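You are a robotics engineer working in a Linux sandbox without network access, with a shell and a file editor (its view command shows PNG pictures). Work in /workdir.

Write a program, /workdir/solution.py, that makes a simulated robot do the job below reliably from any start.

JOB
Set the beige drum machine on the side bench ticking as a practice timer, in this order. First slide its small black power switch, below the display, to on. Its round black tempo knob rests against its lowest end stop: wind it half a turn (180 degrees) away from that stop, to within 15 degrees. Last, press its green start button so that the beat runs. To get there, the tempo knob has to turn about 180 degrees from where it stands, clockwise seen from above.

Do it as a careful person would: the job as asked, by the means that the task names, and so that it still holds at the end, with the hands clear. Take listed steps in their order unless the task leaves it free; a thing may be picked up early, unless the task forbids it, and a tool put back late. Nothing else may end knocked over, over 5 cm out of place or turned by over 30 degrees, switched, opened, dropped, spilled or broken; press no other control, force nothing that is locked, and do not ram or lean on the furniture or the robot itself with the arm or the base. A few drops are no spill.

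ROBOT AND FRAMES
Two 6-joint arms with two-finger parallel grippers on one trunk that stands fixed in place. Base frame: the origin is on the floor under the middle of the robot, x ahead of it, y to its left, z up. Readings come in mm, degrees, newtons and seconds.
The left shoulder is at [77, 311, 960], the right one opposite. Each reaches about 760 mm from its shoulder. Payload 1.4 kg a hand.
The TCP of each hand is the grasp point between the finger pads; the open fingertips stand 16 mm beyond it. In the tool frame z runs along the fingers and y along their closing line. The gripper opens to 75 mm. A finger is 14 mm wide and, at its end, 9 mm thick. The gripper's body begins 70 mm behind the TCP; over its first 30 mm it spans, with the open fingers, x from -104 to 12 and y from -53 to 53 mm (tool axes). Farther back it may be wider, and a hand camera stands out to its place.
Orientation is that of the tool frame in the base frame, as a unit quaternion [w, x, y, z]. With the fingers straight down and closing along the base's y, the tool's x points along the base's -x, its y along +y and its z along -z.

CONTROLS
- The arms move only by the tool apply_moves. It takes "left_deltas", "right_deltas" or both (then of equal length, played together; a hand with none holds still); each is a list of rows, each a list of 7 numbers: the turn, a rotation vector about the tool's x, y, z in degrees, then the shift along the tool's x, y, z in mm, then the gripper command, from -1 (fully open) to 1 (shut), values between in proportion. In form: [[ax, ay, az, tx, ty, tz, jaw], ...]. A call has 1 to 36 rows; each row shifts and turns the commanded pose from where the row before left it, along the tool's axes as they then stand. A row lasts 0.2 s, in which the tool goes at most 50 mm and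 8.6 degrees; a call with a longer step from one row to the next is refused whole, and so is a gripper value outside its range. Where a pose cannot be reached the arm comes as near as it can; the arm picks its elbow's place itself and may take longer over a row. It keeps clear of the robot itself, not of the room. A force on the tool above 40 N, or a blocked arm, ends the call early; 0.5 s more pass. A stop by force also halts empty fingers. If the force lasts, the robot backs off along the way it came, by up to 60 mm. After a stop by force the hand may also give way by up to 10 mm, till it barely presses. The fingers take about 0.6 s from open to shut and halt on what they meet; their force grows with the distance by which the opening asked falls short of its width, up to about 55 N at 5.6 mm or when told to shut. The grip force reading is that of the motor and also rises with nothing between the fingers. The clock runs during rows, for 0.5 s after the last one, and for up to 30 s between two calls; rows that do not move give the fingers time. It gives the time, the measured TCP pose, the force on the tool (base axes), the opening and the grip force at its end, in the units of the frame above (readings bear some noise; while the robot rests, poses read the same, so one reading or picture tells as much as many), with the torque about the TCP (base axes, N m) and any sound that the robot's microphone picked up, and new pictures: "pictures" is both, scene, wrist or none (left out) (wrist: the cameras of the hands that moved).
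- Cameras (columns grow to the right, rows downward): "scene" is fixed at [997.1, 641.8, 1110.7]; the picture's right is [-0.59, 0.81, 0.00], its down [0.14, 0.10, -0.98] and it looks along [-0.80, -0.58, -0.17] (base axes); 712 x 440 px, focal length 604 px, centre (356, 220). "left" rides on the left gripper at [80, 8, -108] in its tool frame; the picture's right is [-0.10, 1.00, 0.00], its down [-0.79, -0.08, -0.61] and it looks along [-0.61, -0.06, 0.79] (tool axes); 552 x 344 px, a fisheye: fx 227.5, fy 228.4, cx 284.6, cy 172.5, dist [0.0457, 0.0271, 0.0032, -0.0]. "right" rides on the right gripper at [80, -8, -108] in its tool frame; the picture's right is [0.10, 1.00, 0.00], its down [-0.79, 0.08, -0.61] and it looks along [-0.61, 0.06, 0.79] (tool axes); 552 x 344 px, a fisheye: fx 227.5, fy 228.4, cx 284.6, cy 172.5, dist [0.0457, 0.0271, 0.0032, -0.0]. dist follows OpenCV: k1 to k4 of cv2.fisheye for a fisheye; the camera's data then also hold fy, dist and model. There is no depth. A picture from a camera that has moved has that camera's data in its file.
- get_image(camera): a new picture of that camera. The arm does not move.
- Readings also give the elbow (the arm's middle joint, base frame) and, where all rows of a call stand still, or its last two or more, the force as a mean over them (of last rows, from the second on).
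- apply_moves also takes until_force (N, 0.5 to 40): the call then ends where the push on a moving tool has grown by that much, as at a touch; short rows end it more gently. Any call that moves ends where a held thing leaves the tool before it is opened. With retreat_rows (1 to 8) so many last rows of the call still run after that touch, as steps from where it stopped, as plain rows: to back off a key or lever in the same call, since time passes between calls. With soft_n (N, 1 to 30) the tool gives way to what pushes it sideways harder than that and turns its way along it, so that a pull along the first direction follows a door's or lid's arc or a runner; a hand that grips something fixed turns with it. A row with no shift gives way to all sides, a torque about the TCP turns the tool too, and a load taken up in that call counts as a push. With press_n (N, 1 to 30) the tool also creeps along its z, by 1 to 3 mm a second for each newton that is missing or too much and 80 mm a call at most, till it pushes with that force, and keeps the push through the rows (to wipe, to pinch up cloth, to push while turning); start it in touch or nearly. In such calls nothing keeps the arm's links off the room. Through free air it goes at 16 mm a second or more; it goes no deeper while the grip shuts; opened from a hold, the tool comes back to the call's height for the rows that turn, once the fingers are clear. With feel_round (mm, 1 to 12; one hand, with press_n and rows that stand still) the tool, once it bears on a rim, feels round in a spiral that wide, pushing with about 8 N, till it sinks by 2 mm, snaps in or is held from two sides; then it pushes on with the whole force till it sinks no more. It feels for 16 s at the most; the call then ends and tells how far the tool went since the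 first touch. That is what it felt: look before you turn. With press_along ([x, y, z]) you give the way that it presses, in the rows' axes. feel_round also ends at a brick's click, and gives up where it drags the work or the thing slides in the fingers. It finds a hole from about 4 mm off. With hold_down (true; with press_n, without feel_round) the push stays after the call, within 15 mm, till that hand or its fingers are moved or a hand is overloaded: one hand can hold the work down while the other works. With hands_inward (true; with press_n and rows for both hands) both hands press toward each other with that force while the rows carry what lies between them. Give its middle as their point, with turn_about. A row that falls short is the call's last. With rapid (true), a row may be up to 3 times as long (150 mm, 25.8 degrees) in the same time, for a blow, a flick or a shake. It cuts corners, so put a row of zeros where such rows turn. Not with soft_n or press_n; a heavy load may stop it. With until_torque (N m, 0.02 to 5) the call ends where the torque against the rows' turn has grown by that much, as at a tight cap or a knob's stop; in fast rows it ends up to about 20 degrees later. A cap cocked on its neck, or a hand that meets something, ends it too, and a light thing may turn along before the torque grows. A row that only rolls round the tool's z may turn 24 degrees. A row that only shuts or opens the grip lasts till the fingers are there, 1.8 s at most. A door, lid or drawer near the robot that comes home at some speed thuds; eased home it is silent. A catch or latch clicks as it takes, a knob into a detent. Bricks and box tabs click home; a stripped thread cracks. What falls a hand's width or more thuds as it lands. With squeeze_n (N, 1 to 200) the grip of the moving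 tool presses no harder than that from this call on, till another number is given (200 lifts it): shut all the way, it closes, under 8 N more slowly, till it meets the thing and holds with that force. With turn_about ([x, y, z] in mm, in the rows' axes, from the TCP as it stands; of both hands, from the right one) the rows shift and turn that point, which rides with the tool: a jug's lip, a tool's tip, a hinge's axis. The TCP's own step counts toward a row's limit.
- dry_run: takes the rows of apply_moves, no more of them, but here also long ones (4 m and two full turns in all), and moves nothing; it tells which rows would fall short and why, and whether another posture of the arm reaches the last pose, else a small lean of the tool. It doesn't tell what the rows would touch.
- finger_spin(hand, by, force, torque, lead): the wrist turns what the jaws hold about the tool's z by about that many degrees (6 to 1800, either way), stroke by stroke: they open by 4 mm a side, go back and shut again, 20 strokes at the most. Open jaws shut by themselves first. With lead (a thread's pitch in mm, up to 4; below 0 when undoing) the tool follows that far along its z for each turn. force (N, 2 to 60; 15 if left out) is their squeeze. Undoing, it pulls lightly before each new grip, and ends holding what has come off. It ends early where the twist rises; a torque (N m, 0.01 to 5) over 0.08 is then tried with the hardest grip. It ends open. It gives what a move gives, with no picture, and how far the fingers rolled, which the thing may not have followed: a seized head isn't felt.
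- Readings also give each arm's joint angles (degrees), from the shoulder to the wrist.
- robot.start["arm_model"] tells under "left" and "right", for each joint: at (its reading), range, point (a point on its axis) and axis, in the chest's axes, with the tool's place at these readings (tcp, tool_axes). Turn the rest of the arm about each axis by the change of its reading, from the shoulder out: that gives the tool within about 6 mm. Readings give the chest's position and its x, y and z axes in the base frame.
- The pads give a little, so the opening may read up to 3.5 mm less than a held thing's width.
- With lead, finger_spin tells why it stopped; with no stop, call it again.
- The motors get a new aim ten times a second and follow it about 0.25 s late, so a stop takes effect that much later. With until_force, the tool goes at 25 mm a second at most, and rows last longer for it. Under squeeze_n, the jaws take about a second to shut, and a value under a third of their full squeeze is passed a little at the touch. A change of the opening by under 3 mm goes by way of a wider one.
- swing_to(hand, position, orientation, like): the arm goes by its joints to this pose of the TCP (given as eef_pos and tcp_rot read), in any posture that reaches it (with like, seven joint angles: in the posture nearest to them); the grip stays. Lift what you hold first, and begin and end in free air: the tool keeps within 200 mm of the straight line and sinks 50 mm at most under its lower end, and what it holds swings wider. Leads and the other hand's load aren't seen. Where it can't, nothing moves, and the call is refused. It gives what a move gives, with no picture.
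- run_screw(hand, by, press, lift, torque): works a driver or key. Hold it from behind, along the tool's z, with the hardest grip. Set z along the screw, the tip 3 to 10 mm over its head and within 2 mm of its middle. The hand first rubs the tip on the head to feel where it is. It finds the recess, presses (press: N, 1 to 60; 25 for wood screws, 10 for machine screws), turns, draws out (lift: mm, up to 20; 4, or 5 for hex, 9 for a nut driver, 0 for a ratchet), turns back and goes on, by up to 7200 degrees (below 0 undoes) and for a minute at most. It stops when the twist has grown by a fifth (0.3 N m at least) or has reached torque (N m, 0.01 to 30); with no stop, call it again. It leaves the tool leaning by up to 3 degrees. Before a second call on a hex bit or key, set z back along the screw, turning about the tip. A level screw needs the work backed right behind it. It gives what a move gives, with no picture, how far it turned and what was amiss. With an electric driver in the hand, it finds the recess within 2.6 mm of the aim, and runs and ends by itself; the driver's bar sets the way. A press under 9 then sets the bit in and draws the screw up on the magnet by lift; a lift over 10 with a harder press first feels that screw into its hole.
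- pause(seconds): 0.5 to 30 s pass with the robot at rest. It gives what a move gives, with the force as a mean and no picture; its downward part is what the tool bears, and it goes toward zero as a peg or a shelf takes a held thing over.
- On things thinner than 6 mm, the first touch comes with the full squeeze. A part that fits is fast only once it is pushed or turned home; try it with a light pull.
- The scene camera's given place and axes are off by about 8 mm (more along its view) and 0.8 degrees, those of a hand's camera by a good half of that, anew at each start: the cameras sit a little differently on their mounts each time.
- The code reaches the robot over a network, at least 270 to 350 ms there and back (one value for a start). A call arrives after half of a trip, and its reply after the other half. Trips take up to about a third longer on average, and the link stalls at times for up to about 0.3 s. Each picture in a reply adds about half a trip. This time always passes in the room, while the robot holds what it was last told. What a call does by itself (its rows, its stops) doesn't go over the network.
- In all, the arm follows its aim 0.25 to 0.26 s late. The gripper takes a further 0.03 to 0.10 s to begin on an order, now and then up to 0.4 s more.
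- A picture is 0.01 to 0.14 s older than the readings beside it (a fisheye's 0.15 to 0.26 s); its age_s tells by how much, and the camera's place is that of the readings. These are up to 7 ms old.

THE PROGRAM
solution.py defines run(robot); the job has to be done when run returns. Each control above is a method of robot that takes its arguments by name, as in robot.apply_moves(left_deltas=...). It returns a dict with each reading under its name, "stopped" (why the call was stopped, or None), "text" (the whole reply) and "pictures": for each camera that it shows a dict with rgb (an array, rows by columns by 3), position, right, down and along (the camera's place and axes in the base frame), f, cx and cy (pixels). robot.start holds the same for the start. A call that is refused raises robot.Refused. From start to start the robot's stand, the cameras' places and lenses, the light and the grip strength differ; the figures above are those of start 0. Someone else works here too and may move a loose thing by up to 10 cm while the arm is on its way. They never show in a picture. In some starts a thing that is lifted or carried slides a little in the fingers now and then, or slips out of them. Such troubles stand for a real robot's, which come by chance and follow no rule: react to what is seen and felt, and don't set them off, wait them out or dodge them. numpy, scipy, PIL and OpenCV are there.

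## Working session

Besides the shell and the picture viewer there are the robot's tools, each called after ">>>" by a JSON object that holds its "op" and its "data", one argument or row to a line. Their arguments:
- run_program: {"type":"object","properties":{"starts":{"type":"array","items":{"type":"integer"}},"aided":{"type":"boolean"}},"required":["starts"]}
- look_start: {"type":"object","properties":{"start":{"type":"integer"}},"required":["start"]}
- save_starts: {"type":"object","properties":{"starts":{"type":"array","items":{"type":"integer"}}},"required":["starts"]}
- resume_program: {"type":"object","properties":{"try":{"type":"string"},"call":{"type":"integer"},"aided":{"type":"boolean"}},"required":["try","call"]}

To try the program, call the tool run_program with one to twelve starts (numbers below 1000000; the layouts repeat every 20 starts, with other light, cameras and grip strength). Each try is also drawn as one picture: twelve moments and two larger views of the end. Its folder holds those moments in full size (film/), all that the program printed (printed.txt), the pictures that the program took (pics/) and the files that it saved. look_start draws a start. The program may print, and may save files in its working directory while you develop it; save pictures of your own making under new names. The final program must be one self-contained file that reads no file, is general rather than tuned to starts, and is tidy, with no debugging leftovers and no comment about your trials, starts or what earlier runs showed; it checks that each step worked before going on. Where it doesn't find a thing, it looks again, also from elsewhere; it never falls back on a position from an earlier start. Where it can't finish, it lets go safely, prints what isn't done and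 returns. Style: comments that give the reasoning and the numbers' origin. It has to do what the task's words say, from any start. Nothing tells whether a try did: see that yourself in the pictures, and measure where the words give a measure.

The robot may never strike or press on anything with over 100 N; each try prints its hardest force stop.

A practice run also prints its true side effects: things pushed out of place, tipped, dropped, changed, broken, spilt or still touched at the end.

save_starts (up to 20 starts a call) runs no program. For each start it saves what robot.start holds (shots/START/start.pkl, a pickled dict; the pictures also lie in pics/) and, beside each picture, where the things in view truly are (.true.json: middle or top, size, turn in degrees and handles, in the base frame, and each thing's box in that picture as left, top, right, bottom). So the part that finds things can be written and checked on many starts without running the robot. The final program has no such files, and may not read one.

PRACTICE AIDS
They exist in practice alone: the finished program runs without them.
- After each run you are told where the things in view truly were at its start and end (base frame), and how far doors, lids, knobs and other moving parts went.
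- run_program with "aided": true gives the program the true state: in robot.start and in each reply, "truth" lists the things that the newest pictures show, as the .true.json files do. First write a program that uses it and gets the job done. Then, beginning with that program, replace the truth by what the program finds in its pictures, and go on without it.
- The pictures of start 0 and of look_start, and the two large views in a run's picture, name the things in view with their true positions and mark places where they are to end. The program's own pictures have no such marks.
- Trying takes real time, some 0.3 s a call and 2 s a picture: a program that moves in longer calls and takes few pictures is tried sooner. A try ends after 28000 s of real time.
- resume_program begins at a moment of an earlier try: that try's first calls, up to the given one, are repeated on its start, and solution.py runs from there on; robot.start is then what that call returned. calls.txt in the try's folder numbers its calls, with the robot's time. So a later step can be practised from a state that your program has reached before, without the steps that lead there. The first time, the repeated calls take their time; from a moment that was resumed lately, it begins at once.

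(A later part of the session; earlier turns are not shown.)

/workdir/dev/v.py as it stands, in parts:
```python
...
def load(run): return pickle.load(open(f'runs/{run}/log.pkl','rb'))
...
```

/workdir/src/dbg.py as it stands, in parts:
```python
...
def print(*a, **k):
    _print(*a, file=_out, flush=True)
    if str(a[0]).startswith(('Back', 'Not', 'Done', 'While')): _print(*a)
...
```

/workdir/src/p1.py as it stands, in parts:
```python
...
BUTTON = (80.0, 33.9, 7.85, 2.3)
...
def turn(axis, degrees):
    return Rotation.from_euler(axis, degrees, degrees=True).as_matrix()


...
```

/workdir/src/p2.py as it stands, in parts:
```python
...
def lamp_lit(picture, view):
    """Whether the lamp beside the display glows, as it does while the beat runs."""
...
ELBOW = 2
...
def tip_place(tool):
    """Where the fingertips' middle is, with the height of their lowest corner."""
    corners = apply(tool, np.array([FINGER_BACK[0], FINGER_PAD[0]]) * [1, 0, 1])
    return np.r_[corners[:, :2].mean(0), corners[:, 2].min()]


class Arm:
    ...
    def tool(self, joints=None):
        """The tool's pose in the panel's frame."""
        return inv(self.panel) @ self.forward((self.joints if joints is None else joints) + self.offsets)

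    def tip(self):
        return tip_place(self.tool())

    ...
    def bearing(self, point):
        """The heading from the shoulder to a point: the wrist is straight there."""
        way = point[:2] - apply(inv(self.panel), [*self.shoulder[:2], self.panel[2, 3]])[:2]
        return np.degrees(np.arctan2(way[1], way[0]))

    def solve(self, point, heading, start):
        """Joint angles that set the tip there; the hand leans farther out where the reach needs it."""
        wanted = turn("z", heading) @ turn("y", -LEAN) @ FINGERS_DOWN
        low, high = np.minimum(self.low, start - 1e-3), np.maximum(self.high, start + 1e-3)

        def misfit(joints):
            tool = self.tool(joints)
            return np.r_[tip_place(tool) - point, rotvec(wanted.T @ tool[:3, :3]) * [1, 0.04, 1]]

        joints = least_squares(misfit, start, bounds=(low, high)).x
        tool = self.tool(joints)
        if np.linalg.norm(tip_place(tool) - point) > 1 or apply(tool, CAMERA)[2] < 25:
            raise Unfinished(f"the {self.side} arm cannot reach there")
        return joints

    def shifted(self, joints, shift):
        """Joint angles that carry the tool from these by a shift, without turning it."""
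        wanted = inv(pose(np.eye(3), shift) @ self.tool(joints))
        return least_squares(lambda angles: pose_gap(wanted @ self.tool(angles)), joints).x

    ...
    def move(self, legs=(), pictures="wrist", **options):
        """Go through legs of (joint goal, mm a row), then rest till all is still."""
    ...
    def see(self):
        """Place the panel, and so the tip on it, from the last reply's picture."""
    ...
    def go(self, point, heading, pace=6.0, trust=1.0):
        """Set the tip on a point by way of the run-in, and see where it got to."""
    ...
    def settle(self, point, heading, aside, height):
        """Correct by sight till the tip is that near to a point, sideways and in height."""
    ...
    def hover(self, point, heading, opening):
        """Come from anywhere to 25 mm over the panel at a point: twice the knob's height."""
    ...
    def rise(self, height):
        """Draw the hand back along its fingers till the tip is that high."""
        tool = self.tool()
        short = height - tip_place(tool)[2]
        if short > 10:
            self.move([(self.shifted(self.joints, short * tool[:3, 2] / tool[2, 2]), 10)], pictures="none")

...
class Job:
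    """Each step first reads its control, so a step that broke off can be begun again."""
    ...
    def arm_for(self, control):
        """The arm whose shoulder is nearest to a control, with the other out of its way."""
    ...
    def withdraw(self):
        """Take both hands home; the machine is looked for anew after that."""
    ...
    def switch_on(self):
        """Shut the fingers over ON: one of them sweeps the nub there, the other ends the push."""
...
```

```bash
cd /workdir && cat src/dbg.py && cat dev/e2.py && cat dev/tr.sh && ls runs
```

```text
# ======== development harness ========
import pickle, sys, traceback, time
np.set_printoptions(precision=1, suppress=True, linewidth=220, sign=' ')
_LOG = []
_print = print
_out = open('trace.txt', 'w')
def print(*a, **k):
    _print(*a, file=_out, flush=True)
    if str(a[0]).startswith(('Back', 'Not', 'Done', 'While')): _print(*a)
_SEEN = set()
class _Proxy:
    def __init__(s, r): s.r = r; s.start = r.start; s.Refused = r.Refused; _LOG.append(dict(reply=r.start))
    def __getattr__(s, n):
        f = getattr(s.r, n)
        def g(*a, **k):
            r = f(*a, **k); _LOG.append(dict(name=n, args=k, reply=r))
            for l in r['text'].split('\n'):
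                if not l.startswith(('left', 'right', 'chest', 'time_s', 'truth')): print('   TEXT', len(_LOG) - 1, l[:200])
            return r
        return g
def _truth(r):
    t = {x['name']: x for x in r.get('truth') or []}
    o = [f"{k[:2]}={t[n]['now']}" for k, n in (('sw', 'drum machine power switch'), ('kn', 'tempo knob'), ('bt', 'start button')) if n in t]
    if 'drum machine' in t: o.append(f"M={t['drum machine']['centre']} {t['drum machine']['yaw']}".replace('.0', ''))
    return ' '.join(o)
def _read(s):
    o = ['%.2f/%.2f' % (fit_panel.last[0], fit_panel.last[2]), 'sl%.1f' % switch_slide(*s.sight), 'D%d' % display_lit(*s.sight)]
    for f in (lambda: 'p%d' % wrap(225 - pointer_angle(*s.sight) - 90).__add__(90), lambda: 'L%d' % lamp_lit(*s.sight)):
        try: o.append(f())
        except Unfinished: o.append('?')
    return ' '.join(o)
_see = Arm.see
def see(s):
    _see(s)
    T = s.tool(); r = s.reply
    _LOG[-1].update(side=s.side, view=s.sight[1], fingers=s.fingers, tool=T, aim=s.aim, joints=s.joints, offsets=s.offsets)
    print(len(_LOG) - 1, s.side[0], 't%.0f' % r['time_s'], 'tip', s.tip(), 'hd %.1f lean %.1f roll %.1f' % (s.heading(), np.degrees(np.arccos(-T[2, 2])), np.degrees(T[2, 1])), 'w %.1f' % s.width,
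          'lag', s.aim - s.joints, 'F', np.array(r[s.side + '_wrist_force']), _truth(r), _read(s))
Arm.see = see
_lo = Arm.learn_offsets
def lo(s, *a):
    o = _lo(s, *a); print('offsets', s.offsets, [pointer_angle(*x) for x in o]); return o
Arm.learn_offsets = lo
_run = run
def run(robot):
    try: _run(_Proxy(robot))
    except Exception: traceback.print_exc(file=sys.stdout)
    sys.stdout = sys.__stdout__ if False else sys.stdout
    pickle.dump(_LOG, open('log.pkl', 'wb'))

def run(robot):
    job=Job(robot); job.switch_on()
    arm=job.arm_for(BUTTON); heading=arm.bearing(np.array(BUTTON))
    point=np.array([*BUTTON[:2], BUTTON[3]]) + turn("z", heading) @ [2.5, 0, 0]
    arm.hover(point,heading,0)
    R={}
    for rep in range(6):
      for name in ('touch3','touch10','jt','sh'):
        def Z(j): return tip_place(arm.tool(j))
        j=arm.joints
        g=np.array([Z(j)[2]-Z(j+.1*e)[2] for e in np.eye(6)])*10*[0,1,1,0,0,0]
        if name=='sh': g[2]=0
        d=g/(g@g); way=(Z(j+d)-Z(j))
        start=point+[0,0,6] if name[0]=='t' else point-6*way
        arm.go(start,heading); arm.settle(start,heading,2,2)
        l0=lamp_lit(*arm.sight); t0=arm.tip(); j=arm.joints
        if name[0]=='t':
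            touch=arm.shifted(j,point-t0); legs=[(touch,2)]*2+[(touch+12*d,4.5 if name=='touch3' else 1.4)]; back=[(touch,6)]
        else: legs=[(j+18*d,3)]; back=[(j,6)]
        up=arm.shifted(j,[0,0,24])
        try:
            arm.move(legs); h=arm.reply.get('heard'); F=arm.reply[arm.side+'_wrist_force']; arm.see(); l1=lamp_lit(*arm.sight); tip=arm.tip()
            bt=[t['now'] for t in arm.reply['truth'] if t['name']=='start button']
            arm.move(back+[(up,10)]); h2=arm.reply.get('heard'); arm.see(); l2=lamp_lit(*arm.sight)
        except Unfinished as w:
            print('Done',name,w); arm.rise(30); continue
        R.setdefault(name,[]).append('%s%d/%s%d'%('ok' if l1!=l0 else 'BAD',(h or '').count('click'),'ok' if l2==l1 else 'BAD',(h2 or '').count('click')))
        print('RES',name,R[name][-1],t0,tip,bt,F)
    for k in R: print('Done',k,*R[k])
    job.withdraw()
sed -E 's/ lag \[[^]]*\]//; s/ roll [-0-9.]+//; s/M=\[([0-9-]+), ([0-9-]+), [0-9]+\]/M\1,\2/; s/ +/ /g; s/ bt=-?0.0//' "$@"
002_start0
003_start1
004_start6
004_start7
004_start8
005_start2
006_start2
007_start2
008_start2
008_start7
009_start0
009_start1
009_start2
010_start0
010_start1
010_start3
010_start4
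011_start0
011_start1
011_start3
012_start3
013_start3
013_start4
014_start3
014_start4
```

```bash
cd /workdir && python - <<'E'
import pickle, numpy as np
np.set_printoptions(precision=1, suppress=True, linewidth=220, sign=' ')
L=pickle.load(open('runs/014_start3/log.pkl','rb'))
for i,e in enumerate(L):
    if e.get('side')=='right':
        r=e['reply']
        print(i,'J',e['joints'],'lag',e['aim']-e['joints'],'lean %.1f'%np.degrees(np.arccos(-e['tool'][2,2])), 'p',e['tool'][:3,3], r['stopped'])
    elif e['reply'].get('stopped'): print(i,'STOP',e['reply']['stopped'], e['reply']['right_joint angles'], e['reply']['right_wrist_force'])
    if i>110: break
E
```

```text
16 J [23.4 50.5 44.4 69.4 88.8 -0.1] lag [ 0.   0.7  0.6 -0.5 -0.2 -0.3] lean 17.9 p [  97.1    0.2  138.5] None
17 J [ 24.1  58.5  45.7  58.6  90.3   2.5] lag [-0.   1.1 -0.7  0.2  0.2 -0.2] lean 19.2 p [ 81.8  27.7  69. ] None
19 J [ 24.1  62.4  45.1  57.   90.7   2.5] lag [ 0.   0.7 -0.8  0.1  0.2 -0.1] lean 17.5 p [ 82.3  29.5  38.1] None
20 J [ 24.1  64.   45.2  55.8  90.7   2.5] lag [ 0.   0.8 -1.   0.   0.1  0. ] lean 17.1 p [ 81.3  30.2  24.1] None
21 J [ 24.1  65.3  43.9  55.6  90.7   2.5] lag [-0.   1.4  0.4 -0.1  0.1  0. ] lean 17.1 p [ 80.2  32.9  18.5] None
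22 J [ 24.1  65.4  40.   60.7  90.7   2.5] lag [ 0.  -0.7 -1.   0.4  0.1  0. ] lean 15.9 p [ 81.8  29.2  33.6] None
23 J [ 24.1  66.9  38.4  60.2  90.7   2.6] lag [-0.1  0.3  0.6 -0.7  0.   0. ] lean 16.4 p [ 79.9  33.5  28.1] None
24 J [ 24.1  66.4  39.9  59.7  90.7   2.9] lag [-0.1  1.1 -0.9 -0.  -0.1 -0.2] lean 16.0 p [ 80.9  30.9  26. ] None
25 J [ 24.1  67.6  39.4  58.9  90.7   2.9] lag [-0.1  1.3  1.2 -0.5 -0.1 -0.1] lean 16.1 p [ 79.9  33.6  18.4] None
26 J [ 24.1  68.6  32.   66.1  90.7   2.9] lag [-0.1 -0.8  1.1 -0.7 -0.1 -0.1] lean 15.3 p [ 80.9  31.1  40.6] None
27 J [ 24.2  70.   33.3  63.5  90.7   2.9] lag [-0.2  1.2 -1.6  0.6 -0.2 -0.4] lean 15.2 p [ 79.6  33.3  23.8] None
28 J [ 24.1  71.2  32.2  64.   90.7   2.8] lag [-0.1  1.6  0.4  0.1 -0.2 -0.3] lean 14.7 p [ 79.8  33.4  18.4] None
29 J [ 24.1  73.6  22.4  71.2  90.6   2.8] lag [-0.2 -0.1 -0.7  0.6 -0.1 -0.3] lean 14.6 p [ 79.7  33.4  38.5] None
30 J [ 24.   74.2  23.3  69.8  90.4   2.8] lag [-0.2  2.1 -2.5  1.1 -0.2 -0.6] lean 14.7 p [ 78.8  34.8  29.9] None
31 J [ 23.9  75.5  22.7  70.1  90.4   2.4] lag [-0.2  1.3 -1.9  0.8 -0.2 -0.4] lean 13.6 p [ 80.7  32.9  20.8] None
32 J [ 23.9  78.   16.6  73.   90.4   2.4] lag [-0.2 -1.3  4.  -2.  -0.2 -0.2] lean 13.2 p [ 79.   37.5  21.5] None
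33 J [ 23.8  75.6  20.5  72.   90.4   2.6] lag [-0.   1.8 -2.4  1.2 -0.2 -0.3] lean 13.9 p [ 81.5  33.4  29.5] None
34 J [ 23.9  77.9  16.8  73.3  90.4   2.6] lag [-0.1 -0.8  2.9 -1.5 -0.2 -0.3] lean 12.8 p [ 80.4  36.   19.6] None
35 J [ 24.   76.9  18.3  73.2  90.4   2.7] lag [-0.1  0.3 -0.1 -0.  -0.3 -0.4] lean 13.7 p [ 80.6  34.8  28.6] None
36 J [ 24.1  75.4  21.2  71.9  90.4   2.5] lag [-0.1  2.1 -2.4  0.9 -0.3 -0.3] lean 13.6 p [ 80.8  31.5  28.4] None
37 J [ 24.2  75.3  22.5  70.1  90.4   2.6] lag [-0.2  1.8 -2.5  1.4 -0.2 -0.3] lean 14.0 p [ 79.6  33.7  23.3] None
38 J [ 24.1  75.2  24.1  69.2  90.3   2.5] lag [-0.   3.7 -3.6  1.9 -0.1 -0.2] lean 13.6 p [ 79.8  32.7  18.2] None
39 J [ 24.2  75.8  17.1  75.2  90.3   2.6] lag [-0.1  2.7 -5.4  2.1 -0.1 -0.3] lean 13.0 p [ 79.6  32.7  39.9] None
40 J [ 24.1  75.   21.4  72.3  90.3   2.6] lag [-0.1  4.1 -6.3  3.  -0.2 -0.3] lean 13.3 p [ 80.6  29.7  30.8] None
41 J [ 24.   75.9  21.8  71.1  90.3   2.6] lag [-0.1  3.8 -6.7  3.2 -0.  -0.3] lean 13.1 p [ 80.3  30.8  21. ] None
42 J [ 24.   77.7  17.6  72.7  90.3   2.6] lag [-0.1  1.7 -2.3  1.4  0.1 -0.3] lean 13.9 p [ 77.5  37.3  24.7] None
43 J [ 24.   76.7  20.3  72.5  90.3   2.6] lag [-0.2  3.5 -6.7  3.5  0.1 -0.3] lean 12.4 p [ 81.4  28.9  20.2] None
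44 J [ 24.   77.4  16.9  73.7  90.4   2.8] lag [-0.2  1.9 -2.2  1.1  0.1 -0.5] lean 14.0 p [ 77.5  37.3  30.7] None
45 J [ 24.   75.6  21.9  72.2  90.4   2.4] lag [-0.2  4.8 -8.6  4.3  0.2 -0.3] lean 12.3 p [ 82.8  27.5  23.6] None
46 J [ 24.   77.6  17.9  72.9  90.6   2.7] lag [-0.2  1.7 -2.6  1.4 -0.  -0.4] lean 13.6 p [ 79.4  35.7  24.3] None
47 J [ 24.   76.9  19.1  73.   90.5   2.7] lag [-0.2  3.1 -5.4  2.8 -0.  -0.5] lean 13.0 p [ 81.4  31.3  24.2] None
48 J [ 24.   76.4  21.5  70.9  90.6   2.7] lag [ -0.2   7.7 -12.1   6.8  -0.1  -0.4] lean 13.2 p [ 81.2  32.2  18.2] None
49 J [ 23.9  75.7  16.7  75.7  90.5   2.3] lag [-0.1  4.  -7.9  4.1  0.  -0.1] lean 14.2 p [ 81.4  33.9  48.7] None
50 J [ 23.9  75.8  21.8  72.   90.5   2.3] lag [ -0.1   5.4 -10.    5.1  -0.1  -0.3] lean 12.3 p [ 84.2  28.4  21.6] None
51 J [ 24.   78.1  15.6  74.   90.4   2.5] lag [-0.1  2.8 -3.8  2.  -0.1 -0.2] lean 13.2 p [ 78.6  37.5  25.5] None
52 J [ 24.   78.2  15.9  75.   90.4   2.5] lag [-0.1  3.8 -6.6  3.3 -0.2 -0.2] lean 12.9 p [ 79.3  35.9  27.8] None
53 J [ 23.9  76.8  20.9  73.3  90.4   2.5] lag [  0.    5.5 -11.5   5.5  -0.2  -0.2] lean 10.9 p [ 84.8  23.7  16.7] None
54 J [ 23.9  78.2  14.9  74.6  90.3   2.5] lag [ 0.   2.5 -3.5  1.5 -0.1 -0.2] lean 13.4 p [ 78.1  38.6  29.2] None
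55 J [ 23.9  75.5  21.3  71.7  90.3   2.5] lag [ -0.    6.6 -12.3   6.8  -0.2  -0.2] lean 13.5 p [ 81.1  31.9  27.1] None
56 STOP stopped in row 10 (right hand): the force on the tool passed its limit at 40 N (the readings are from after the stop); the commanded pose is now the measured one [23.9, 79.0, 0.0, 16.4, 73.7, 91.0, 2.4] [3.4, 0.2, -0.2]
58 J [ 24.   76.9  18.7  73.   90.1   2.8] lag [-0.1  0.7 -1.1 -0.1  0.3 -0.3] lean 13.3 p [ 85.7  34.9  26.2] None
59 J [ 24.8  77.1  18.6  72.3  90.2   3.3] lag [-0.1  0.6 -1.  -0.   0.6 -0.3] lean 13.9 p [ 77.7  34.8  25. ] None
60 J [ 24.8  78.7  16.9  73.2  90.1   3.3] lag [-0.1  0.7  1.5 -1.   0.6 -0.3] lean 13.1 p [ 78.3  33.6  18.3] None
61 J [ 24.8  75.8  15.7  75.1  90.    3.3] lag [-0.1  1.6 -3.   1.1  0.7 -0.3] lean 15.2 p [ 75.   39.6  49.9] None
62 J [ 24.8  76.8  19.7  73.7  90.1   3.3] lag [-0.2  2.4 -5.   1.6  0.8 -0.3] lean 11.8 p [ 81.4  25.8  22.8] None
63 J [ 24.8  77.6  17.1  72.7  90.6   3.2] lag [-0.2  1.3 -2.4  0.8  0.8 -0.2] lean 14.4 p [ 76.5  39.2  27.5] None
64 J [ 24.8  75.2  21.5  71.9  90.6   3.5] lag [-0.3  4.4 -7.9  3.2  0.8 -0.5] lean 13.4 p [ 80.5  30.6  29.3] None
65 J [ 24.7  75.   23.   70.2  90.6   3.5] lag [-0.2  4.  -7.6  3.   0.8 -0.7] lean 13.8 p [ 79.9  32.2  24.4] None
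66 J [ 24.7  78.5  17.5  73.1  90.5   3.1] lag [-0.2  2.2 -1.5 -0.1  0.9 -0.2] lean 13.0 p [ 79.8  33.4  18.2] None
67 J [ 24.7  76.4  18.2  74.3  90.6   3.1] lag [ -0.3   4.2 -11.5   5.1   0.8  -0.2] lean 13.1 p [ 81.3  30.6  32.2] None
68 J [ 24.7  78.7  16.3  73.8  90.6   3.1] lag [-0.3  2.3 -5.1  2.3  0.8 -0.4] lean 13.1 p [ 79.2  35.6  21. ] None
69 J [ 24.7  77.   18.4  73.7  90.6   3.3] lag [-0.3  3.5 -7.2  3.3  0.7 -0.4] lean 12.9 p [ 80.9  31.5  26.8] None
70 J [ 24.7  77.6  19.1  72.5  90.6   3.3] lag [-0.3  3.8 -5.5  2.7  0.8 -0.4] lean 12.8 p [ 81.   31.5  18.2] None
71 J [ 24.7  75.2  19.1  75.2  90.5   3.2] lag [ -0.3   4.4 -11.7   5.3   0.9  -0.3] lean 12.7 p [ 82.9  27.4  39.9] None
72 J [ 24.7  77.8  17.6  73.6  90.6   3.2] lag [-0.3  2.1 -4.9  2.3  0.7 -0.4] lean 12.9 p [ 80.3  33.8  23.2] None
73 J [ 24.7  76.9  20.5  71.1  90.7   3.2] lag [-0.2  1.4 -0.9  1.1  0.6 -0.3] lean 13.5 p [ 80.6  33.6  18.3] None
74 J [ 24.6  75.6  15.9  75.8  90.6   3.2] lag [-0.2  3.5 -7.   3.5  0.7 -0.4] lean 14.4 p [ 79.7  35.7  52.3] None
75 J [ 24.6  78.2  16.1  74.3  90.6   3.2] lag [-0.2  2.6 -5.1  2.4  0.6 -0.3] lean 13.4 p [ 79.1  37.6  27.1] None
76 J [ 24.6  76.3  20.6  72.7  90.6   3.2] lag [-0.2  4.7 -9.6  4.5  0.5 -0.3] lean 12.4 p [ 83.2  28.7  22.9] None
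77 J [ 24.7  78.6  15.4  73.9  90.6   3.2] lag [-0.2  1.3 -2.6  1.   0.5 -0.2] lean 14.0 p [ 77.5  41.2  26.6] None
78 J [ 24.8  76.9  19.5  73.6  90.6   3.3] lag [-0.3  4.1 -8.8  3.8  0.4 -0.4] lean 12.0 p [ 82.9  27.3  22.2] None
79 J [ 24.7  76.7  19.6  71.9  90.5   3.3] lag [-0.1  3.3 -7.2  3.1  0.5 -0.4] lean 13.8 p [ 79.8  33.9  23.9] None
80 STOP stopped in row 3 (right hand): the force on the tool passed its limit at 40 N (the readings are from after the stop); the commanded pose is now the measured one [24.8, 75.6, 0.0, 22.2, 69.8, 90.6, 3.4] [4.7, 2.3, 0.2]
82 J [ 24.7  74.4  23.1  70.   90.6   3.3] lag [ 0.  -0.3  1.4 -0.9 -0.1 -0.1] lean 14.4 p [ 79.8  34.1  28.5] None
83 STOP stopped in row 3 (right hand): the force on the tool passed its limit at 40 N (the readings are from after the stop); the commanded pose is now the measured one [24.9, 73.7, 0.0, 25.5, 68.2, 90.6, 3.4] [6.9, 3.6, -0.5]
```

```bash
cd /workdir && python - <<'E'
s=open('src/p2.py').read()
s=s.replace("""        low, high = np.minimum(self.low, start - 1e-3), np.maximum(self.high, start + 1e-3)

""","""
""")
s=s.replace("""        joints = least_squares(misfit, start, bounds=(low, high)).x
""","""        start = np.clip(start, self.low + 0.1, self.high - 0.1)
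        joints = least_squares(misfit, start, bounds=(self.low, self.high)).x
""")
open('src/p2.py','w').write(s)
E
cat > dev/e2.py <<'E'

def run(robot):
    job=Job(robot); job.switch_on()
    arm=job.arm_for(BUTTON); heading=arm.bearing(np.array(BUTTON))
    point=np.array([*BUTTON[:2], BUTTON[3]]) + turn("z", heading) @ [2.5, 0, 0]
    arm.hover(point,heading,0)
    R={}
    for el in (45,58):
     arm.low[ELBOW]=el
     arm.go(point+[0,0,25],heading)
     for rep in range(5):
      for name in ('jt','sh'):
        def Z(j): return tip_place(arm.tool(j))
        j=arm.joints
        g=np.array([Z(j)[2]-Z(j+.1*e)[2] for e in np.eye(6)])*10*[0,1,1,0,0,0]
        if name=='sh': g[2]=0
        d=g/(g@g); way=(Z(j+d)-Z(j))
        start=point-7*way
        arm.go(start,heading); arm.settle(start,heading,2,2)
        l0=lamp_lit(*arm.sight); t0=arm.tip(); j=arm.joints
        legs=[(j+19*d,3)]; back=[(j,6)]
        up=arm.shifted(j,[0,0,24])
        try:
            arm.move(legs); h=arm.reply.get('heard'); F=arm.reply[arm.side+'_wrist_force']; arm.see(); l1=lamp_lit(*arm.sight); tip=arm.tip()
            bt=[t['now'] for t in arm.reply['truth'] if t['name']=='start button']
            arm.move(back+[(up,10)]); h2=arm.reply.get('heard'); arm.see(); l2=lamp_lit(*arm.sight)
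        except Unfinished as w:
            print('Done',name,w); arm.rise(30); continue
        R.setdefault(name+str(el),[]).append('%s%d/%s%d'%('ok' if l1!=l0 else 'BAD',(h or '').count('click'),'ok' if l2==l1 else 'BAD',(h2 or '').count('click')))
        print('RES',name,el,R[name+str(el)][-1],t0,tip,bt,F,way)
    for k in R: print('Done',k,*R[k])
    job.withdraw()
E
cat src/p1.py src/p2.py dev/e2.py src/dbg.py > solution.py
```

```text
(no output)
```

>>> {"op": "run_program", "data": {
  "starts": [3,6],
  "aided": true
}}

```text
start 3: the program ran to its end; ended at 347 s after 96 calls; force stops 0; side effects: none; picture: runs/015_start3/film.png
truly, at the start (base frame, mm): tempo knob middle [546.0, -42.0, 792.0], turned to 0.0 degrees (shut 0.0, open 270.0); start button middle [544.0, -80.0, 786.0], slid to -0.0 (shut 0.0, open 2.0); clap pad middle [474.0, -69.0, 787.0], slid to -0.0 (shut 0.0, open 2.0); hat pad middle [474.0, -23.0, 787.0], slid to -0.0 (shut 0.0, open 2.0); snare pad middle [474.0, 23.0, 787.0], slid to -0.0 (shut 0.0, open 2.0); kick pad middle [474.0, 69.0, 787.0], slid to -0.0 (shut 0.0, open 2.0); drum machine middle [510.0, 0.0, 770.0], turned -90.0 degrees
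truly, at the end (base frame, mm): drum machine power switch middle [514.0, 65.0, 788.0], slid to 11.0 (shut 0.0, open 11.0); tempo knob middle [546.0, -44.0, 792.0], turned to 0.0 degrees (shut 0.0, open 270.0); start button middle [544.0, -82.0, 786.0], slid to -0.0 (shut 0.0, open 2.0); kick pad middle [474.0, 67.0, 787.0], slid to -0.0 (shut 0.0, open 2.0); clap pad middle [474.0, -71.0, 787.0], slid to -0.0 (shut 0.0, open 2.0); snare pad middle [474.0, 21.0, 787.0], slid to -0.0 (shut 0.0, open 2.0); hat pad middle [474.0, -25.0, 787.0], slid to -0.0 (shut 0.0, open 2.0); drum machine middle [510.0, -2.0, 770.0], turned -90.0 degrees
truly, parts that move: tempo knob turns from 0 (shut) to 270 (open) degrees: 0 at the start, 0 to 0 on the way, 0 at the end; start button slides from 0 (shut) to 2 (open) mm: -0 at the start, -0 to 1.5 on the way, -0 at the end; clap pad slides from 0 (shut) to 2 (open) mm: -0 at the start, -0 to -0 on the way, -0 at the end; hat pad slides from 0 (shut) to 2 (open) mm: -0 at the start, -0 to -0 on the way, -0 at the end; snare pad slides from 0 (shut) to 2 (open) mm: -0 at the start, -0 to -0 on the way, -0 at the end; kick pad slides from 0 (shut) to 2 (open) mm: -0 at the start, -0 to -0 on the way, -0 at the end; drum machine power switch slides from 0 (shut) to 11 (open) mm: 0 at the start, 0 to 11 on the way, 11 at the end; record button slides from 0 (shut) to 2 (open) mm: -0 at the start, -0 to -0 on the way, -0 at the end
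Done jt45 ok1/ok0 ok1/ok0 ok1/ok0 BAD1/ok0 ok1/ok0
Done sh45 ok1/ok0 ok1/ok0 ok1/ok0 ok1/ok0 BAD2/BAD1
Done jt58 ok1/ok0 ok1/ok0 ok1/ok0 ok1/ok0 BAD1/BAD0
Done sh58 BAD1/ok0 ok1/ok0 ok1/ok0 BAD1/ok0 ok1/ok0

start 6: the program ran to its end; ended at 325 s after 89 calls; force stops 0; side effects: none; picture: runs/015_start6/film.png
truly, at the start (base frame, mm): drum machine power switch middle [514.0, 78.0, 788.0], slid to 0.0 (shut 0.0, open 11.0); tempo knob middle [546.0, -42.0, 792.0], turned to 0.0 degrees (shut 0.0, open 270.0); start button middle [544.0, -80.0, 786.0], slid to -0.0 (shut 0.0, open 2.0); kick pad middle [474.0, 69.0, 787.0], slid to -0.0 (shut 0.0, open 2.0); clap pad middle [474.0, -69.0, 787.0], slid to -0.0 (shut 0.0, open 2.0); snare pad middle [474.0, 23.0, 787.0], slid to -0.0 (shut 0.0, open 2.0); hat pad middle [474.0, -23.0, 787.0], slid to -0.0 (shut 0.0, open 2.0); drum machine middle [510.0, 0.0, 770.0], turned -90.0 degrees
truly, at the end (base frame, mm): drum machine power switch middle [514.0, 66.0, 788.0], slid to 11.0 (shut 0.0, open 11.0); tempo knob middle [546.0, -43.0, 792.0], turned to 0.0 degrees (shut 0.0, open 270.0); start button middle [544.0, -81.0, 786.0], slid to -0.0 (shut 0.0, open 2.0); clap pad middle [474.0, -70.0, 787.0], slid to -0.0 (shut 0.0, open 2.0); kick pad middle [474.0, 68.0, 787.0], slid to -0.0 (shut 0.0, open 2.0); hat pad middle [474.0, -24.0, 787.0], slid to -0.0 (shut 0.0, open 2.0); snare pad middle [474.0, 22.0, 787.0], slid to -0.0 (shut 0.0, open 2.0); drum machine middle [510.0, -1.0, 770.0], turned -90.0 degrees
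truly, parts that move: drum machine power switch slides from 0 (shut) to 11 (open) mm: 0 at the start, 0 to 11 on the way, 11 at the end; tempo knob turns from 0 (shut) to 270 (open) degrees: 0 at the start, 0 to 0 on the way, 0 at the end; start button slides from 0 (shut) to 2 (open) mm: -0 at the start, -0 to 1.5 on the way, -0 at the end; kick pad slides from 0 (shut) to 2 (open) mm: -0 at the start, -0 to -0 on the way, -0 at the end; clap pad slides from 0 (shut) to 2 (open) mm: -0 at the start, -0 to -0 on the way, -0 at the end; snare pad slides from 0 (shut) to 2 (open) mm: -0 at the start, -0 to -0 on the way, -0 at the end; hat pad slides from 0 (shut) to 2 (open) mm: -0 at the start, -0 to -0 on the way, -0 at the end; record button slides from 0 (shut) to 2 (open) mm: -0 at the start, -0 to -0 on the way, -0 at the end
Done jt45 BAD2/ok0 BAD2/BAD1 ok1/BAD0 ok1/ok0 ok1/ok0
Done sh45 ok1/ok0 ok1/ok0 ok1/ok0 ok1/BAD0 ok1/ok0
Done jt58 ok1/ok0 ok1/ok0 BAD1/ok0 ok1/ok0 BAD1/ok0
Done sh58 ok1/ok0 ok1/ok0 ok1/ok0 ok1/ok0 ok1/BAD0
```

```bash
cd /workdir && grep RES runs/015_start3/trace.txt; echo; grep RES runs/015_start6/trace.txt; bash dev/tr.sh runs/015_start6/trace.txt | sed -n 12,45p
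```

```text
RES jt 45 ok1/ok0 [ 78.6  37.5   9.1] [ 78.6  38.9   1.6] [1.5] [-1.6, -0.8, 3.6] [ 0.2 -0.4 -1. ]
RES sh 45 ok1/ok0 [ 78.8  39.5  10.3] [ 79.2  40.6   1.6] [1.5] [4.8, 2.4, 4.4] [ 0.1 -0.2 -1. ]
RES jt 45 ok1/ok0 [ 77.3  38.6   9. ] [ 77.7  38.1   1.8] [1.5] [1.5, 1.6, 3.3] [ 0.2 -0.4 -1. ]
RES sh 45 ok1/ok0 [ 78.2  37.4  10.2] [ 78.3  38.    1.7] [1.5] [0.6, 1.0, 3.7] [ 0.1 -0.2 -1. ]
RES jt 45 ok1/ok0 [ 78.7  38.4   9.2] [ 78.9  38.3   1.6] [1.5] [-5.4, -2.9, 4.0] [ 0.2 -0.4 -1. ]
RES sh 45 ok1/ok0 [ 78.8  38.9   8.4] [ 78.7  39.2   1.7] [1.5] [-2.3, -1.3, 3.0] [ 0.1 -0.2 -1. ]
RES jt 45 BAD1/ok0 [ 78.   37.1  10.9] [ 78.5  37.2   1.7] [1.5] [-4.9, -1.3, 3.2] [ 0.2 -0.4 -1. ]
RES sh 45 ok1/ok0 [ 77.7  36.4   9.5] [ 77.   38.2   1.7] [1.5] [-5.6, -1.5, 3.0] [ 0.1 -0.2 -1. ]
RES jt 45 ok1/ok0 [ 78.   38.4   8.4] [ 78.4  37.8   1.6] [1.5] [0.4, 0.1, 4.6] [ 0.2 -0.4 -1. ]
RES sh 45 BAD2/BAD1 [ 78.6  38.2  11. ] [ 78.8  38.2   1.7] [1.5] [-5.1, -1.5, 4.0] [ 0.1 -0.2 -1. ]
RES jt 58 ok1/ok0 [ 79.5  39.1   8.1] [ 79.6  39.8   1.7] [1.5] [2.5, 1.6, 4.1] [ 0.2 -0.4 -1. ]
RES sh 58 BAD1/ok0 [ 79.7  37.2  10.2] [ 79.1  38.6   1.7] [1.5] [2.8, 0.8, 3.3] [ 0.1 -0.2 -1. ]
RES jt 58 ok1/ok0 [ 77.7  38.3   8.5] [ 77.9  38.    1.9] [1.5] [-1.6, -1.4, 2.7] [ 0.2 -0.4 -1. ]
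RES sh 58 ok1/ok0 [ 77.7  37.   10.4] [ 77.6  37.7   1.8] [1.5] [-4.6, -1.8, 3.5] [ 0.1 -0.3 -1. ]
RES jt 58 ok1/ok0 [ 77.8  37.7   8.3] [ 78.2  37.5   1.9] [1.5] [-5.2, -2.9, 2.4] [ 0.2 -0.4 -1. ]
RES sh 58 ok1/ok0 [ 78.   38.5   8.6] [ 77.9  38.9   1.7] [1.5] [-2.3, -0.7, 4.1] [ 0.1 -0.2 -1. ]
RES jt 58 ok1/ok0 [ 77.1  37.5   8.1] [ 76.9  38.6   1.9] [1.5] [-5.2, -2.0, 2.3] [ 0.2 -0.4 -1. ]
RES sh 58 BAD1/ok0 [ 77.2  38.4  10.2] [ 77.7  37.4   1.8] [1.5] [-8.3, -3.0, 3.4] [ 0.1 -0.2 -1. ]
RES jt 58 BAD1/BAD0 [ 78.5  37.6  11.2] [ 79.   38.    1.8] [1.5] [-4.5, -2.2, 2.8] [ 0.2 -0.4 -1. ]
RES sh 58 ok1/ok0 [ 79.1  37.5  10.7] [ 78.5  39.    1.8] [1.5] [-3.8, -1.9, 3.5] [ 0.1 -0.2 -1. ]

RES jt 45 BAD2/ok0 [ 78.9  39.9   9.7] [ 79.3  39.1   1.4] [1.5] [-4.2, -0.9, 2.5] [ 0.2 -0.4 -1. ]
RES sh 45 ok1/ok0 [ 78.9  38.9   8.9] [ 78.8  39.6   1.6] [1.5] [-5.7, -3.3, 3.1] [ 0.1 -0.3 -1. ]
RES jt 45 BAD2/BAD1 [ 77.4  39.2   9.4] [ 77.5  39.2   1.5] [1.5] [-7.3, -2.5, 1.7] [ 0.2 -0.4 -1. ]
RES sh 45 ok1/ok0 [ 77.8  37.8   9.5] [ 77.5  39.    1.6] [1.5] [0.8, 1.0, 3.6] [ 0.1 -0.3 -1. ]
RES jt 45 ok1/BAD0 [ 76.6  39.6  10.3] [ 76.4  40.4   1.6] [1.5] [1.0, 1.3, 4.5] [ 0.2 -0.4 -1. ]
RES sh 45 ok1/ok0 [ 77.1  38.6   8.6] [ 77.   39.4   1.5] [1.5] [4.7, 2.6, 5.1] [ 0.1 -0.3 -1. ]
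RES jt 45 ok1/ok0 [ 77.2  39.8  10.4] [ 77.7  39.2   1.5] [1.5] [2.1, 1.8, 3.1] [ 0.2 -0.4 -1. ]
RES sh 45 ok1/BAD0 [ 78.7  37.2   8.6] [ 78.8  38.6   1.4] [1.5] [-0.2, 0.7, 4.1] [ 0.1 -0.3 -1. ]
RES jt 45 ok1/ok0 [ 78.3  40.5  10. ] [ 78.9  39.5   1.6] [1.5] [0.1, 1.0, 3.4] [ 0.2 -0.4 -1. ]
RES sh 45 ok1/ok0 [ 79.3  37.1   9.2] [ 79.1  37.8   1.5] [1.5] [-0.3, -0.7, 3.7] [ 0.1 -0.3 -1. ]
RES jt 58 ok1/ok0 [ 78.1  39.1   8.6] [ 76.9  40.    1.7] [1.5] [-4.1, -2.4, 2.6] [ 0.2 -0.4 -1. ]
RES sh 58 ok1/ok0 [ 77.8  37.1  10.2] [ 77.1  38.8   1.6] [1.5] [-2.6, -0.5, 3.0] [ 0.1 -0.3 -1. ]
RES jt 58 ok1/ok0 [ 76.8  38.8  10.2] [ 77.3  38.1   1.6] [1.5] [0.0, 1.1, 4.1] [ 0.2 -0.4 -1. ]
RES sh 58 ok1/ok0 [ 76.7  39.2  10.1] [ 77.4  39.5   1.7] [1.5] [-2.1, -0.9, 4.6] [ 0.1 -0.3 -1. ]
RES jt 58 BAD1/ok0 [ 77.3  39.5  11. ] [ 79.   38.1   1.5] [1.5] [0.7, 1.2, 3.9] [ 0.2 -0.4 -1. ]
RES sh 58 ok1/ok0 [ 78.6  37.4   9.9] [ 78.6  37.8   1.6] [1.5] [-6.1, -3.3, 2.8] [ 0.1 -0.3 -1. ]
RES jt 58 ok1/ok0 [ 77.8  38.8  10.2] [ 77.6  39.5   1.6] [1.5] [-1.2, -0.4, 2.9] [ 0.2 -0.4 -1. ]
RES sh 58 ok1/ok0 [ 77.9  37.6   9.2] [ 77.9  38.7   1.6] [1.5] [0.6, 0.3, 3.7] [ 0.1 -0.3 -1. ]
RES jt 58 BAD1/ok0 [ 77.7  38.9  10. ] [ 78.2  38.4   1.7] [1.5] [-4.2, -2.2, 3.0] [ 0.2 -0.4 -1. ]
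RES sh 58 ok1/BAD0 [ 78.   38.7  10.4] [ 78.6  39.    1.6] [1.5] [0.6, 0.4, 3.7] [ 0.1 -0.3 -1. ]
19 r t79 tip [110. -23.6 120.5] hd 112.4 lean 14.0 w 75.2 F [-4.3 -1.7 0. ] sw=11.0 kn=0.0 M510,-1 -90 0.98/0.82 sl11.5 D1 p-6 L0
20 r t84 tip [ 79.3 35.9 55.6] hd 116.9 lean 18.8 w 75.2 F [-5.7 -2.3 -0.4] sw=11.0 kn=0.0 M510,-1 -90 0.94/0.81 sl12.5 D1 p-2 L0
22 r t90 tip [ 78.6 36.6 24.5] hd 117.2 lean 17.5 w 0.1 F [-3.1 -0.8 2.1] sw=11.0 kn=0.0 M510,-1 -90 0.91/0.78 sl13.2 D1 p-5 L0
23 r t94 tip [ 79.4 34.9 25.7] hd 117.2 lean 17.1 w 0.1 F [-5.5 -2.2 0.3] sw=11.0 kn=0.0 M510,-1 -90 0.93/0.79 sl13.2 D1 p-5 L0
24 r t98 tip [ 78.9 39.9 9.7] hd 116.8 lean 17.0 w 0.1 F [-3.9 -1.7 0.9] sw=11.0 kn=0.0 M510,-1 -90 0.84/0.76 sl13.8 D1 p-3 L0
 TEXT 25 heard: click, click
25 r t101 tip [ 79.3 39.1 1.4] hd 116.8 lean 16.2 w 0.1 F [-4.2 -0.9 2.5] sw=11.0 kn=0.0 bt=1.5 M510,-1 -90 0.82/0.75 sl13.8 D1 p-6 L0
26 r t105 tip [ 78.5 40.6 23.5] hd 116.8 lean 16.4 w 0.1 F [-1.6 -1. -0.6] sw=11.0 kn=0.0 M510,-1 -90 0.92/0.79 sl13.5 D1 p-5 L0
RES jt 45 BAD2/ok0 [ 78.9 39.9 9.7] [ 79.3 39.1 1.4] [1.5] [-4.2, -0.9, 2.5] [ 0.2 -0.4 -1. ]
27 r t109 tip [ 78.9 38.9 8.9] hd 116.8 lean 16.8 w 0.1 F [-5.5 -2.1 0.8] sw=11.0 kn=0.0 M510,-1 -90 0.84/0.77 sl13.5 D1 p-5 L0
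 TEXT 28 heard: click
28 r t112 tip [ 78.8 39.6 1.6] hd 116.8 lean 16.1 w 0.1 F [-5.7 -3.3 3.1] sw=11.0 kn=0.0 bt=1.5 M510,-1 -90 0.83/0.75 sl13.8 D1 p-4 L1
29 r t116 tip [ 78.9 39.2 19.9] hd 116.8 lean 16.0 w 0.1 F [ 1.6 1.7 -1.1] sw=11.0 kn=0.0 M510,-1 -90 0.89/0.79 sl13.2 D1 p-4 L1
RES sh 45 ok1/ok0 [ 78.9 38.9 8.9] [ 78.8 39.6 1.6] [1.5] [-5.7, -3.3, 3.1] [ 0.1 -0.3 -1. ]
30 r t120 tip [ 77.4 39.2 9.4] hd 116.9 lean 16.9 w 0.1 F [-5.6 -1.4 0.7] sw=11.0 kn=0.0 M510,-1 -90 0.84/0.77 sl13.5 D1 p-4 L1
 TEXT 31 heard: click, click
31 r t123 tip [ 77.5 39.2 1.5] hd 116.9 lean 16.5 w 0.1 F [-7.3 -2.5 1.7] sw=11.0 kn=0.0 bt=1.5 M510,-1 -90 0.83/0.75 sl13.5 D1 p-5 L1
 TEXT 32 heard: click
32 r t126 tip [ 77.1 39.6 23.1] hd 116.9 lean 16.4 w 0.1 F [-2.5 -1.6 -1.2] sw=11.0 kn=0.0 M510,-1 -90 0.92/0.79 sl13.0 D1 p-5 L0
RES jt 45 BAD2/BAD1 [ 77.4 39.2 9.4] [ 77.5 39.2 1.5] [1.5] [-7.3, -2.5, 1.7] [ 0.2 -0.4 -1. ]
33 r t130 tip [ 77.8 37.8 9.5] hd 116.9 lean 16.8 w 0.1 F [-7. -2.1 -0.3] sw=11.0 kn=0.0 M510,-1 -90 0.86/0.77 sl13.8 D1 p-2 L0
 TEXT 34 heard: click
34 r t134 tip [ 77.5 39. 1.6] hd 117.1 lean 16.4 w 0.1 F [ 0.8 1. 3.6] sw=11.0 kn=0.0 bt=1.5 M510,-1 -90 0.83/0.75 sl13.5 D1 p-5 L1
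35 r t137 tip [ 77.6 38.2 20.6] hd 117.0 lean 16.0 w 0.1 F [-2. 0. -1.2] sw=11.0 kn=0.0 M510,-1 -90 0.91/0.79 sl13.2 D1 p-2 L1
RES sh 45 ok1/ok0 [ 77.8 37.8 9.5] [ 77.5 39. 1.6] [1.5] [0.8, 1.0, 3.6] [ 0.1 -0.3 -1. ]
36 r t141 tip [ 76.6 39.6 10.3] hd 117.0 lean 17.1 w 0.1 F [-7. -2.4 0.3] sw=11.0 kn=0.0 M510,-1 -90 0.84/0.77 sl13.5 D1 p-5 L1
 TEXT 37 heard: click
37 r t144 tip [ 76.4 40.4 1.6] hd 117.0 lean 16.9 w 0.1 F [ 1. 1.3 4.5] sw=11.0 kn=0.0 bt=1.5 M510,-1 -90 0.82/0.75 sl13.8 D1 p-2 L0
38 r t148 tip [ 75.8 41.5 24.7] hd 117.0 lean 16.9 w 0.1 F [-4. -1.1 -0.9] sw=11.0 kn=0.0 M510,-1 -90 0.94/0.79 sl13.2 D1 p-2 L1
RES jt 45 ok1/BAD0 [ 76.6 39.6 10.3] [ 76.4 40.4 1.6] [1.5] [1.0, 1.3, 4.5] [ 0.2 -0.4 -1. ]
39 r t151 tip [ 77.1 38.6 8.6] hd 117.0 lean 16.9 w 0.1 F [-6.7 -3.2 0.3] sw=11.0 kn=0.0 M510,-1 -90 0.84/0.76 sl13.5 D1 p-3 L1
 TEXT 40 heard: click
40 r t154 tip [ 77. 39.4 1.5] hd 117.0 lean 16.6 w 0.1 F [ 4.7 2.6 5.1] sw=11.0 kn=0.0 bt=1.5 M510,-1 -90 0.83/0.75 sl13.8 D1 p-3 L0
41 r t158 tip [ 77.6 37.9 19.4] hd 117.0 lean 16.1 w 0.1 F [-3.2 -0.4 -1.5] sw=11.0 kn=0.0 M510,-1 -90 0.87/0.78 sl13.2 D1 p-6 L0
```

```bash
cd /workdir && python - <<'E'
import pickle, numpy as np
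np.set_printoptions(precision=1, suppress=True, linewidth=220, sign=' ')
for run in ('012_start3','013_start3','013_start4','014_start4'):
    L=pickle.load(open(f'runs/{run}/log.pkl','rb'))
    for i,e in enumerate(L):
        r=e['reply']
        if r.get('stopped'):
            rows=np.array(e['args']['right_deltas'])
            print(run,i,r['stopped'][:20], r['right_joint angles'], np.linalg.norm(rows[:,3:6],axis=1))
E
grep RES runs/013_start4/trace.txt | cut -c1-120 | head -40
```

```text
Traceback (most recent call last):
  File "<stdin>", line 4, in <module>
FileNotFoundError: [Errno 2] No such file or directory: 'runs/012_start3/log.pkl'
```

```bash
cd /workdir && ls runs/012_start3 runs/013_start3 runs/013_start4 runs/014_start4; for r in 012_start3 013_start3 013_start4 014_start4; do echo == $r; grep -E "Done|stopped" runs/$r/trace.txt | cut -c1-200 | head -20; done; head -30 runs/013_start4/calls.txt
```

```text
runs/012_start3:
calls.txt
d.pkl
film
film.png
pics
printed.txt
solution.py

runs/013_start3:
calls.txt
film
film.png
log.pkl
pics
printed.txt
solution.py
trace.txt

runs/013_start4:
calls.txt
film
film.png
log.pkl
pics
printed.txt
solution.py
trace.txt

runs/014_start4:
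calls.txt
film
film.png
log.pkl
pics
printed.txt
solution.py
trace.txt
== 012_start3
== 013_start3
Done slow z0 8.0 down BAD click up ok None [ 78.7  37.6   1.5] [0.0, -0.7, 4.5]
Done mid z0 11.9 down ok click up ok None [ 77.5  40.7   1.5] [5.3, 3.4, 5.1]
Done fast z0 7.7 down ok click up ok None [ 78.   39.    1.5] [-3.1, -0.7, 5.1]
Done jump z0 8.9 down BAD click, click up ok None [ 78.7  38.6   1.5] [-12.9, -5.4, 5.2]
Done slow z0 9.2 down ok click, click, click up ok None [ 76.6  42.5   1.5] [0.0, 0.0, 3.4]
Done mid z0 9.0 down BAD click, click up BAD click [ 79.6  34.8   1.4] [-4.1, -1.6, 5.3]
   TEXT 53 stopped in row 3 (right hand): the force on the tool passed its limit at 40 N (the readings are from after the stop); the commanded pose is now the measured one
== 013_start4
Done slow z0 8.6 down ok click up ok None [ 76.2  40.7   1.7] [0.1, 0.0, 6.2]
Done mid z0 11.3 down ok click up ok None [ 75.5  42.5   1.7] [0.3, 1.0, 6.6]
Done fast z0 11.0 down ok click up ok None [ 76.2  41.7   1.7] [5.3, 2.3, 7.9]
Done jump z0 10.3 down ok click up ok None [ 76.8  40.6   1.5] [2.8, 1.3, 9.9]
Done slow z0 8.4 down BAD click up ok None [ 76.9  38.5   1.5] [-1.0, -0.4, 5.8]
Done mid z0 10.1 down ok click up ok None [ 76.3  39.1   1.7] [-2.0, -0.7, 5.3]
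Done fast z0 11.2 down ok click up ok None [ 76.   40.3   1.7] [3.1, 2.2, 7.7]
Done jump z0 9.8 down BAD click, click, click, click up ok None [ 74.2  44.2   1.8] [-1.0, -0.2, 6.7]
Done slow z0 9.4 down ok click up ok None [ 77.   40.8   1.6] [0.2, 0.5, 6.3]
Done mid z0 9.0 down ok click up ok None [ 77.3  41.3   1.7] [1.0, 1.2, 6.8]
   TEXT 51 stopped in row 3 (right hand): the force on the tool passed its limit at 40 N (the readings are from after the stop); the commanded pose is now the measured one
== 014_start4
Done touch3 ok1/ok0 ok1/ok0 ok1/ok0 ok1/ok0 ok1/ok0 ok1/ok0
Done touch10 ok1/ok0 ok1/ok0 ok1/ok0 ok1/ok0 ok1/ok0 ok1/ok0
Done jt ok1/ok0 ok1/ok0 ok1/ok0 ok1/ok0 ok1/ok0 ok1/ok0
Done sh ok1/ok0 ok1/ok0 ok1/ok0 ok1/ok0 ok1/ok0 ok1/ok0
1 0.2 s get_image
2 5.6 s apply_moves
3 9.6 s apply_moves
4 18.4 s apply_moves
5 20.9 s apply_moves
6 24.1 s apply_moves
7 27.9 s apply_moves
8 31.6 s apply_moves
9 36.1 s apply_moves
10 37.8 s apply_moves
11 42.1 s apply_moves
12 44.3 s apply_moves
13 47.4 s apply_moves
14 51.1 s apply_moves
15 56.8 s apply_moves
16 61.5 s apply_moves
17 64.3 s apply_moves
18 67.7 s apply_moves
19 71.5 s apply_moves
20 75.5 s apply_moves
21 81.2 s apply_moves
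22 84.2 s apply_moves
23 88.2 s apply_moves
24 91.2 s apply_moves
25 94.4 s apply_moves
26 98.4 s apply_moves
27 100.9 s apply_moves
28 104.1 s apply_moves
29 108.0 s apply_moves
30 110.3 s apply_movesgrep: runs/012_start3/trace.txt: No such file or directory
```

```bash
cd /workdir && cat > dev/e2.py <<'E'

def run(robot):
    job=Job(robot); job.switch_on()
    arm=job.arm_for(BUTTON); heading=arm.bearing(np.array(BUTTON))
    point=np.array([*BUTTON[:2], BUTTON[3]]) + turn("z", heading) @ [2.5, 0, 0]
    arm.hover(point,heading,0)
    R={}
    for rep in range(8):
      for pace,upp in ((1.5,15),(3,15),(4.5,8)):
        name='p%s_u%s'%(pace,upp)
        def Z(j): return tip_place(arm.tool(j))
        j=arm.joints
        g=np.array([Z(j)[2]-Z(j+.1*e)[2] for e in np.eye(6)])*10*[0,1,0,0,0,0]
        d=g/(g@g); way=(Z(j+d)-Z(j))
        start=point-7*way
        arm.go(start,heading); arm.settle(start,heading,2,2)
        l0=lamp_lit(*arm.sight); t0=arm.tip(); j=arm.joints
        legs=[(j+(20+t0[2]-point[2])*d,pace)]
        try:
            arm.move(legs); h=arm.reply.get('heard'); F=arm.reply[arm.side+'_wrist_force']; arm.see(); l1=lamp_lit(*arm.sight); tip=arm.tip()
            bt=[t['now'] for t in arm.reply['truth'] if t['name']=='start button']
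            arm.move([(j-24*d,upp)]); h2=arm.reply.get('heard'); arm.see(); l2=lamp_lit(*arm.sight)
        except Unfinished as w:
            print('Done',name,w); arm.rise(30); continue
        R.setdefault(name,[]).append('%s%d/%s%d'%('ok' if l1!=l0 else 'BAD',(h or '').count('click'),'ok' if l2==l1 else 'BAD',(h2 or '').count('click')))
        print('RES',name,R[name][-1],t0,tip,bt,F,way,arm.tip())
    for k in R: print('Done',k,*R[k])
    job.withdraw()
E
cat src/p1.py src/p2.py dev/e2.py src/dbg.py > solution.py
```

```text
(no output)
```

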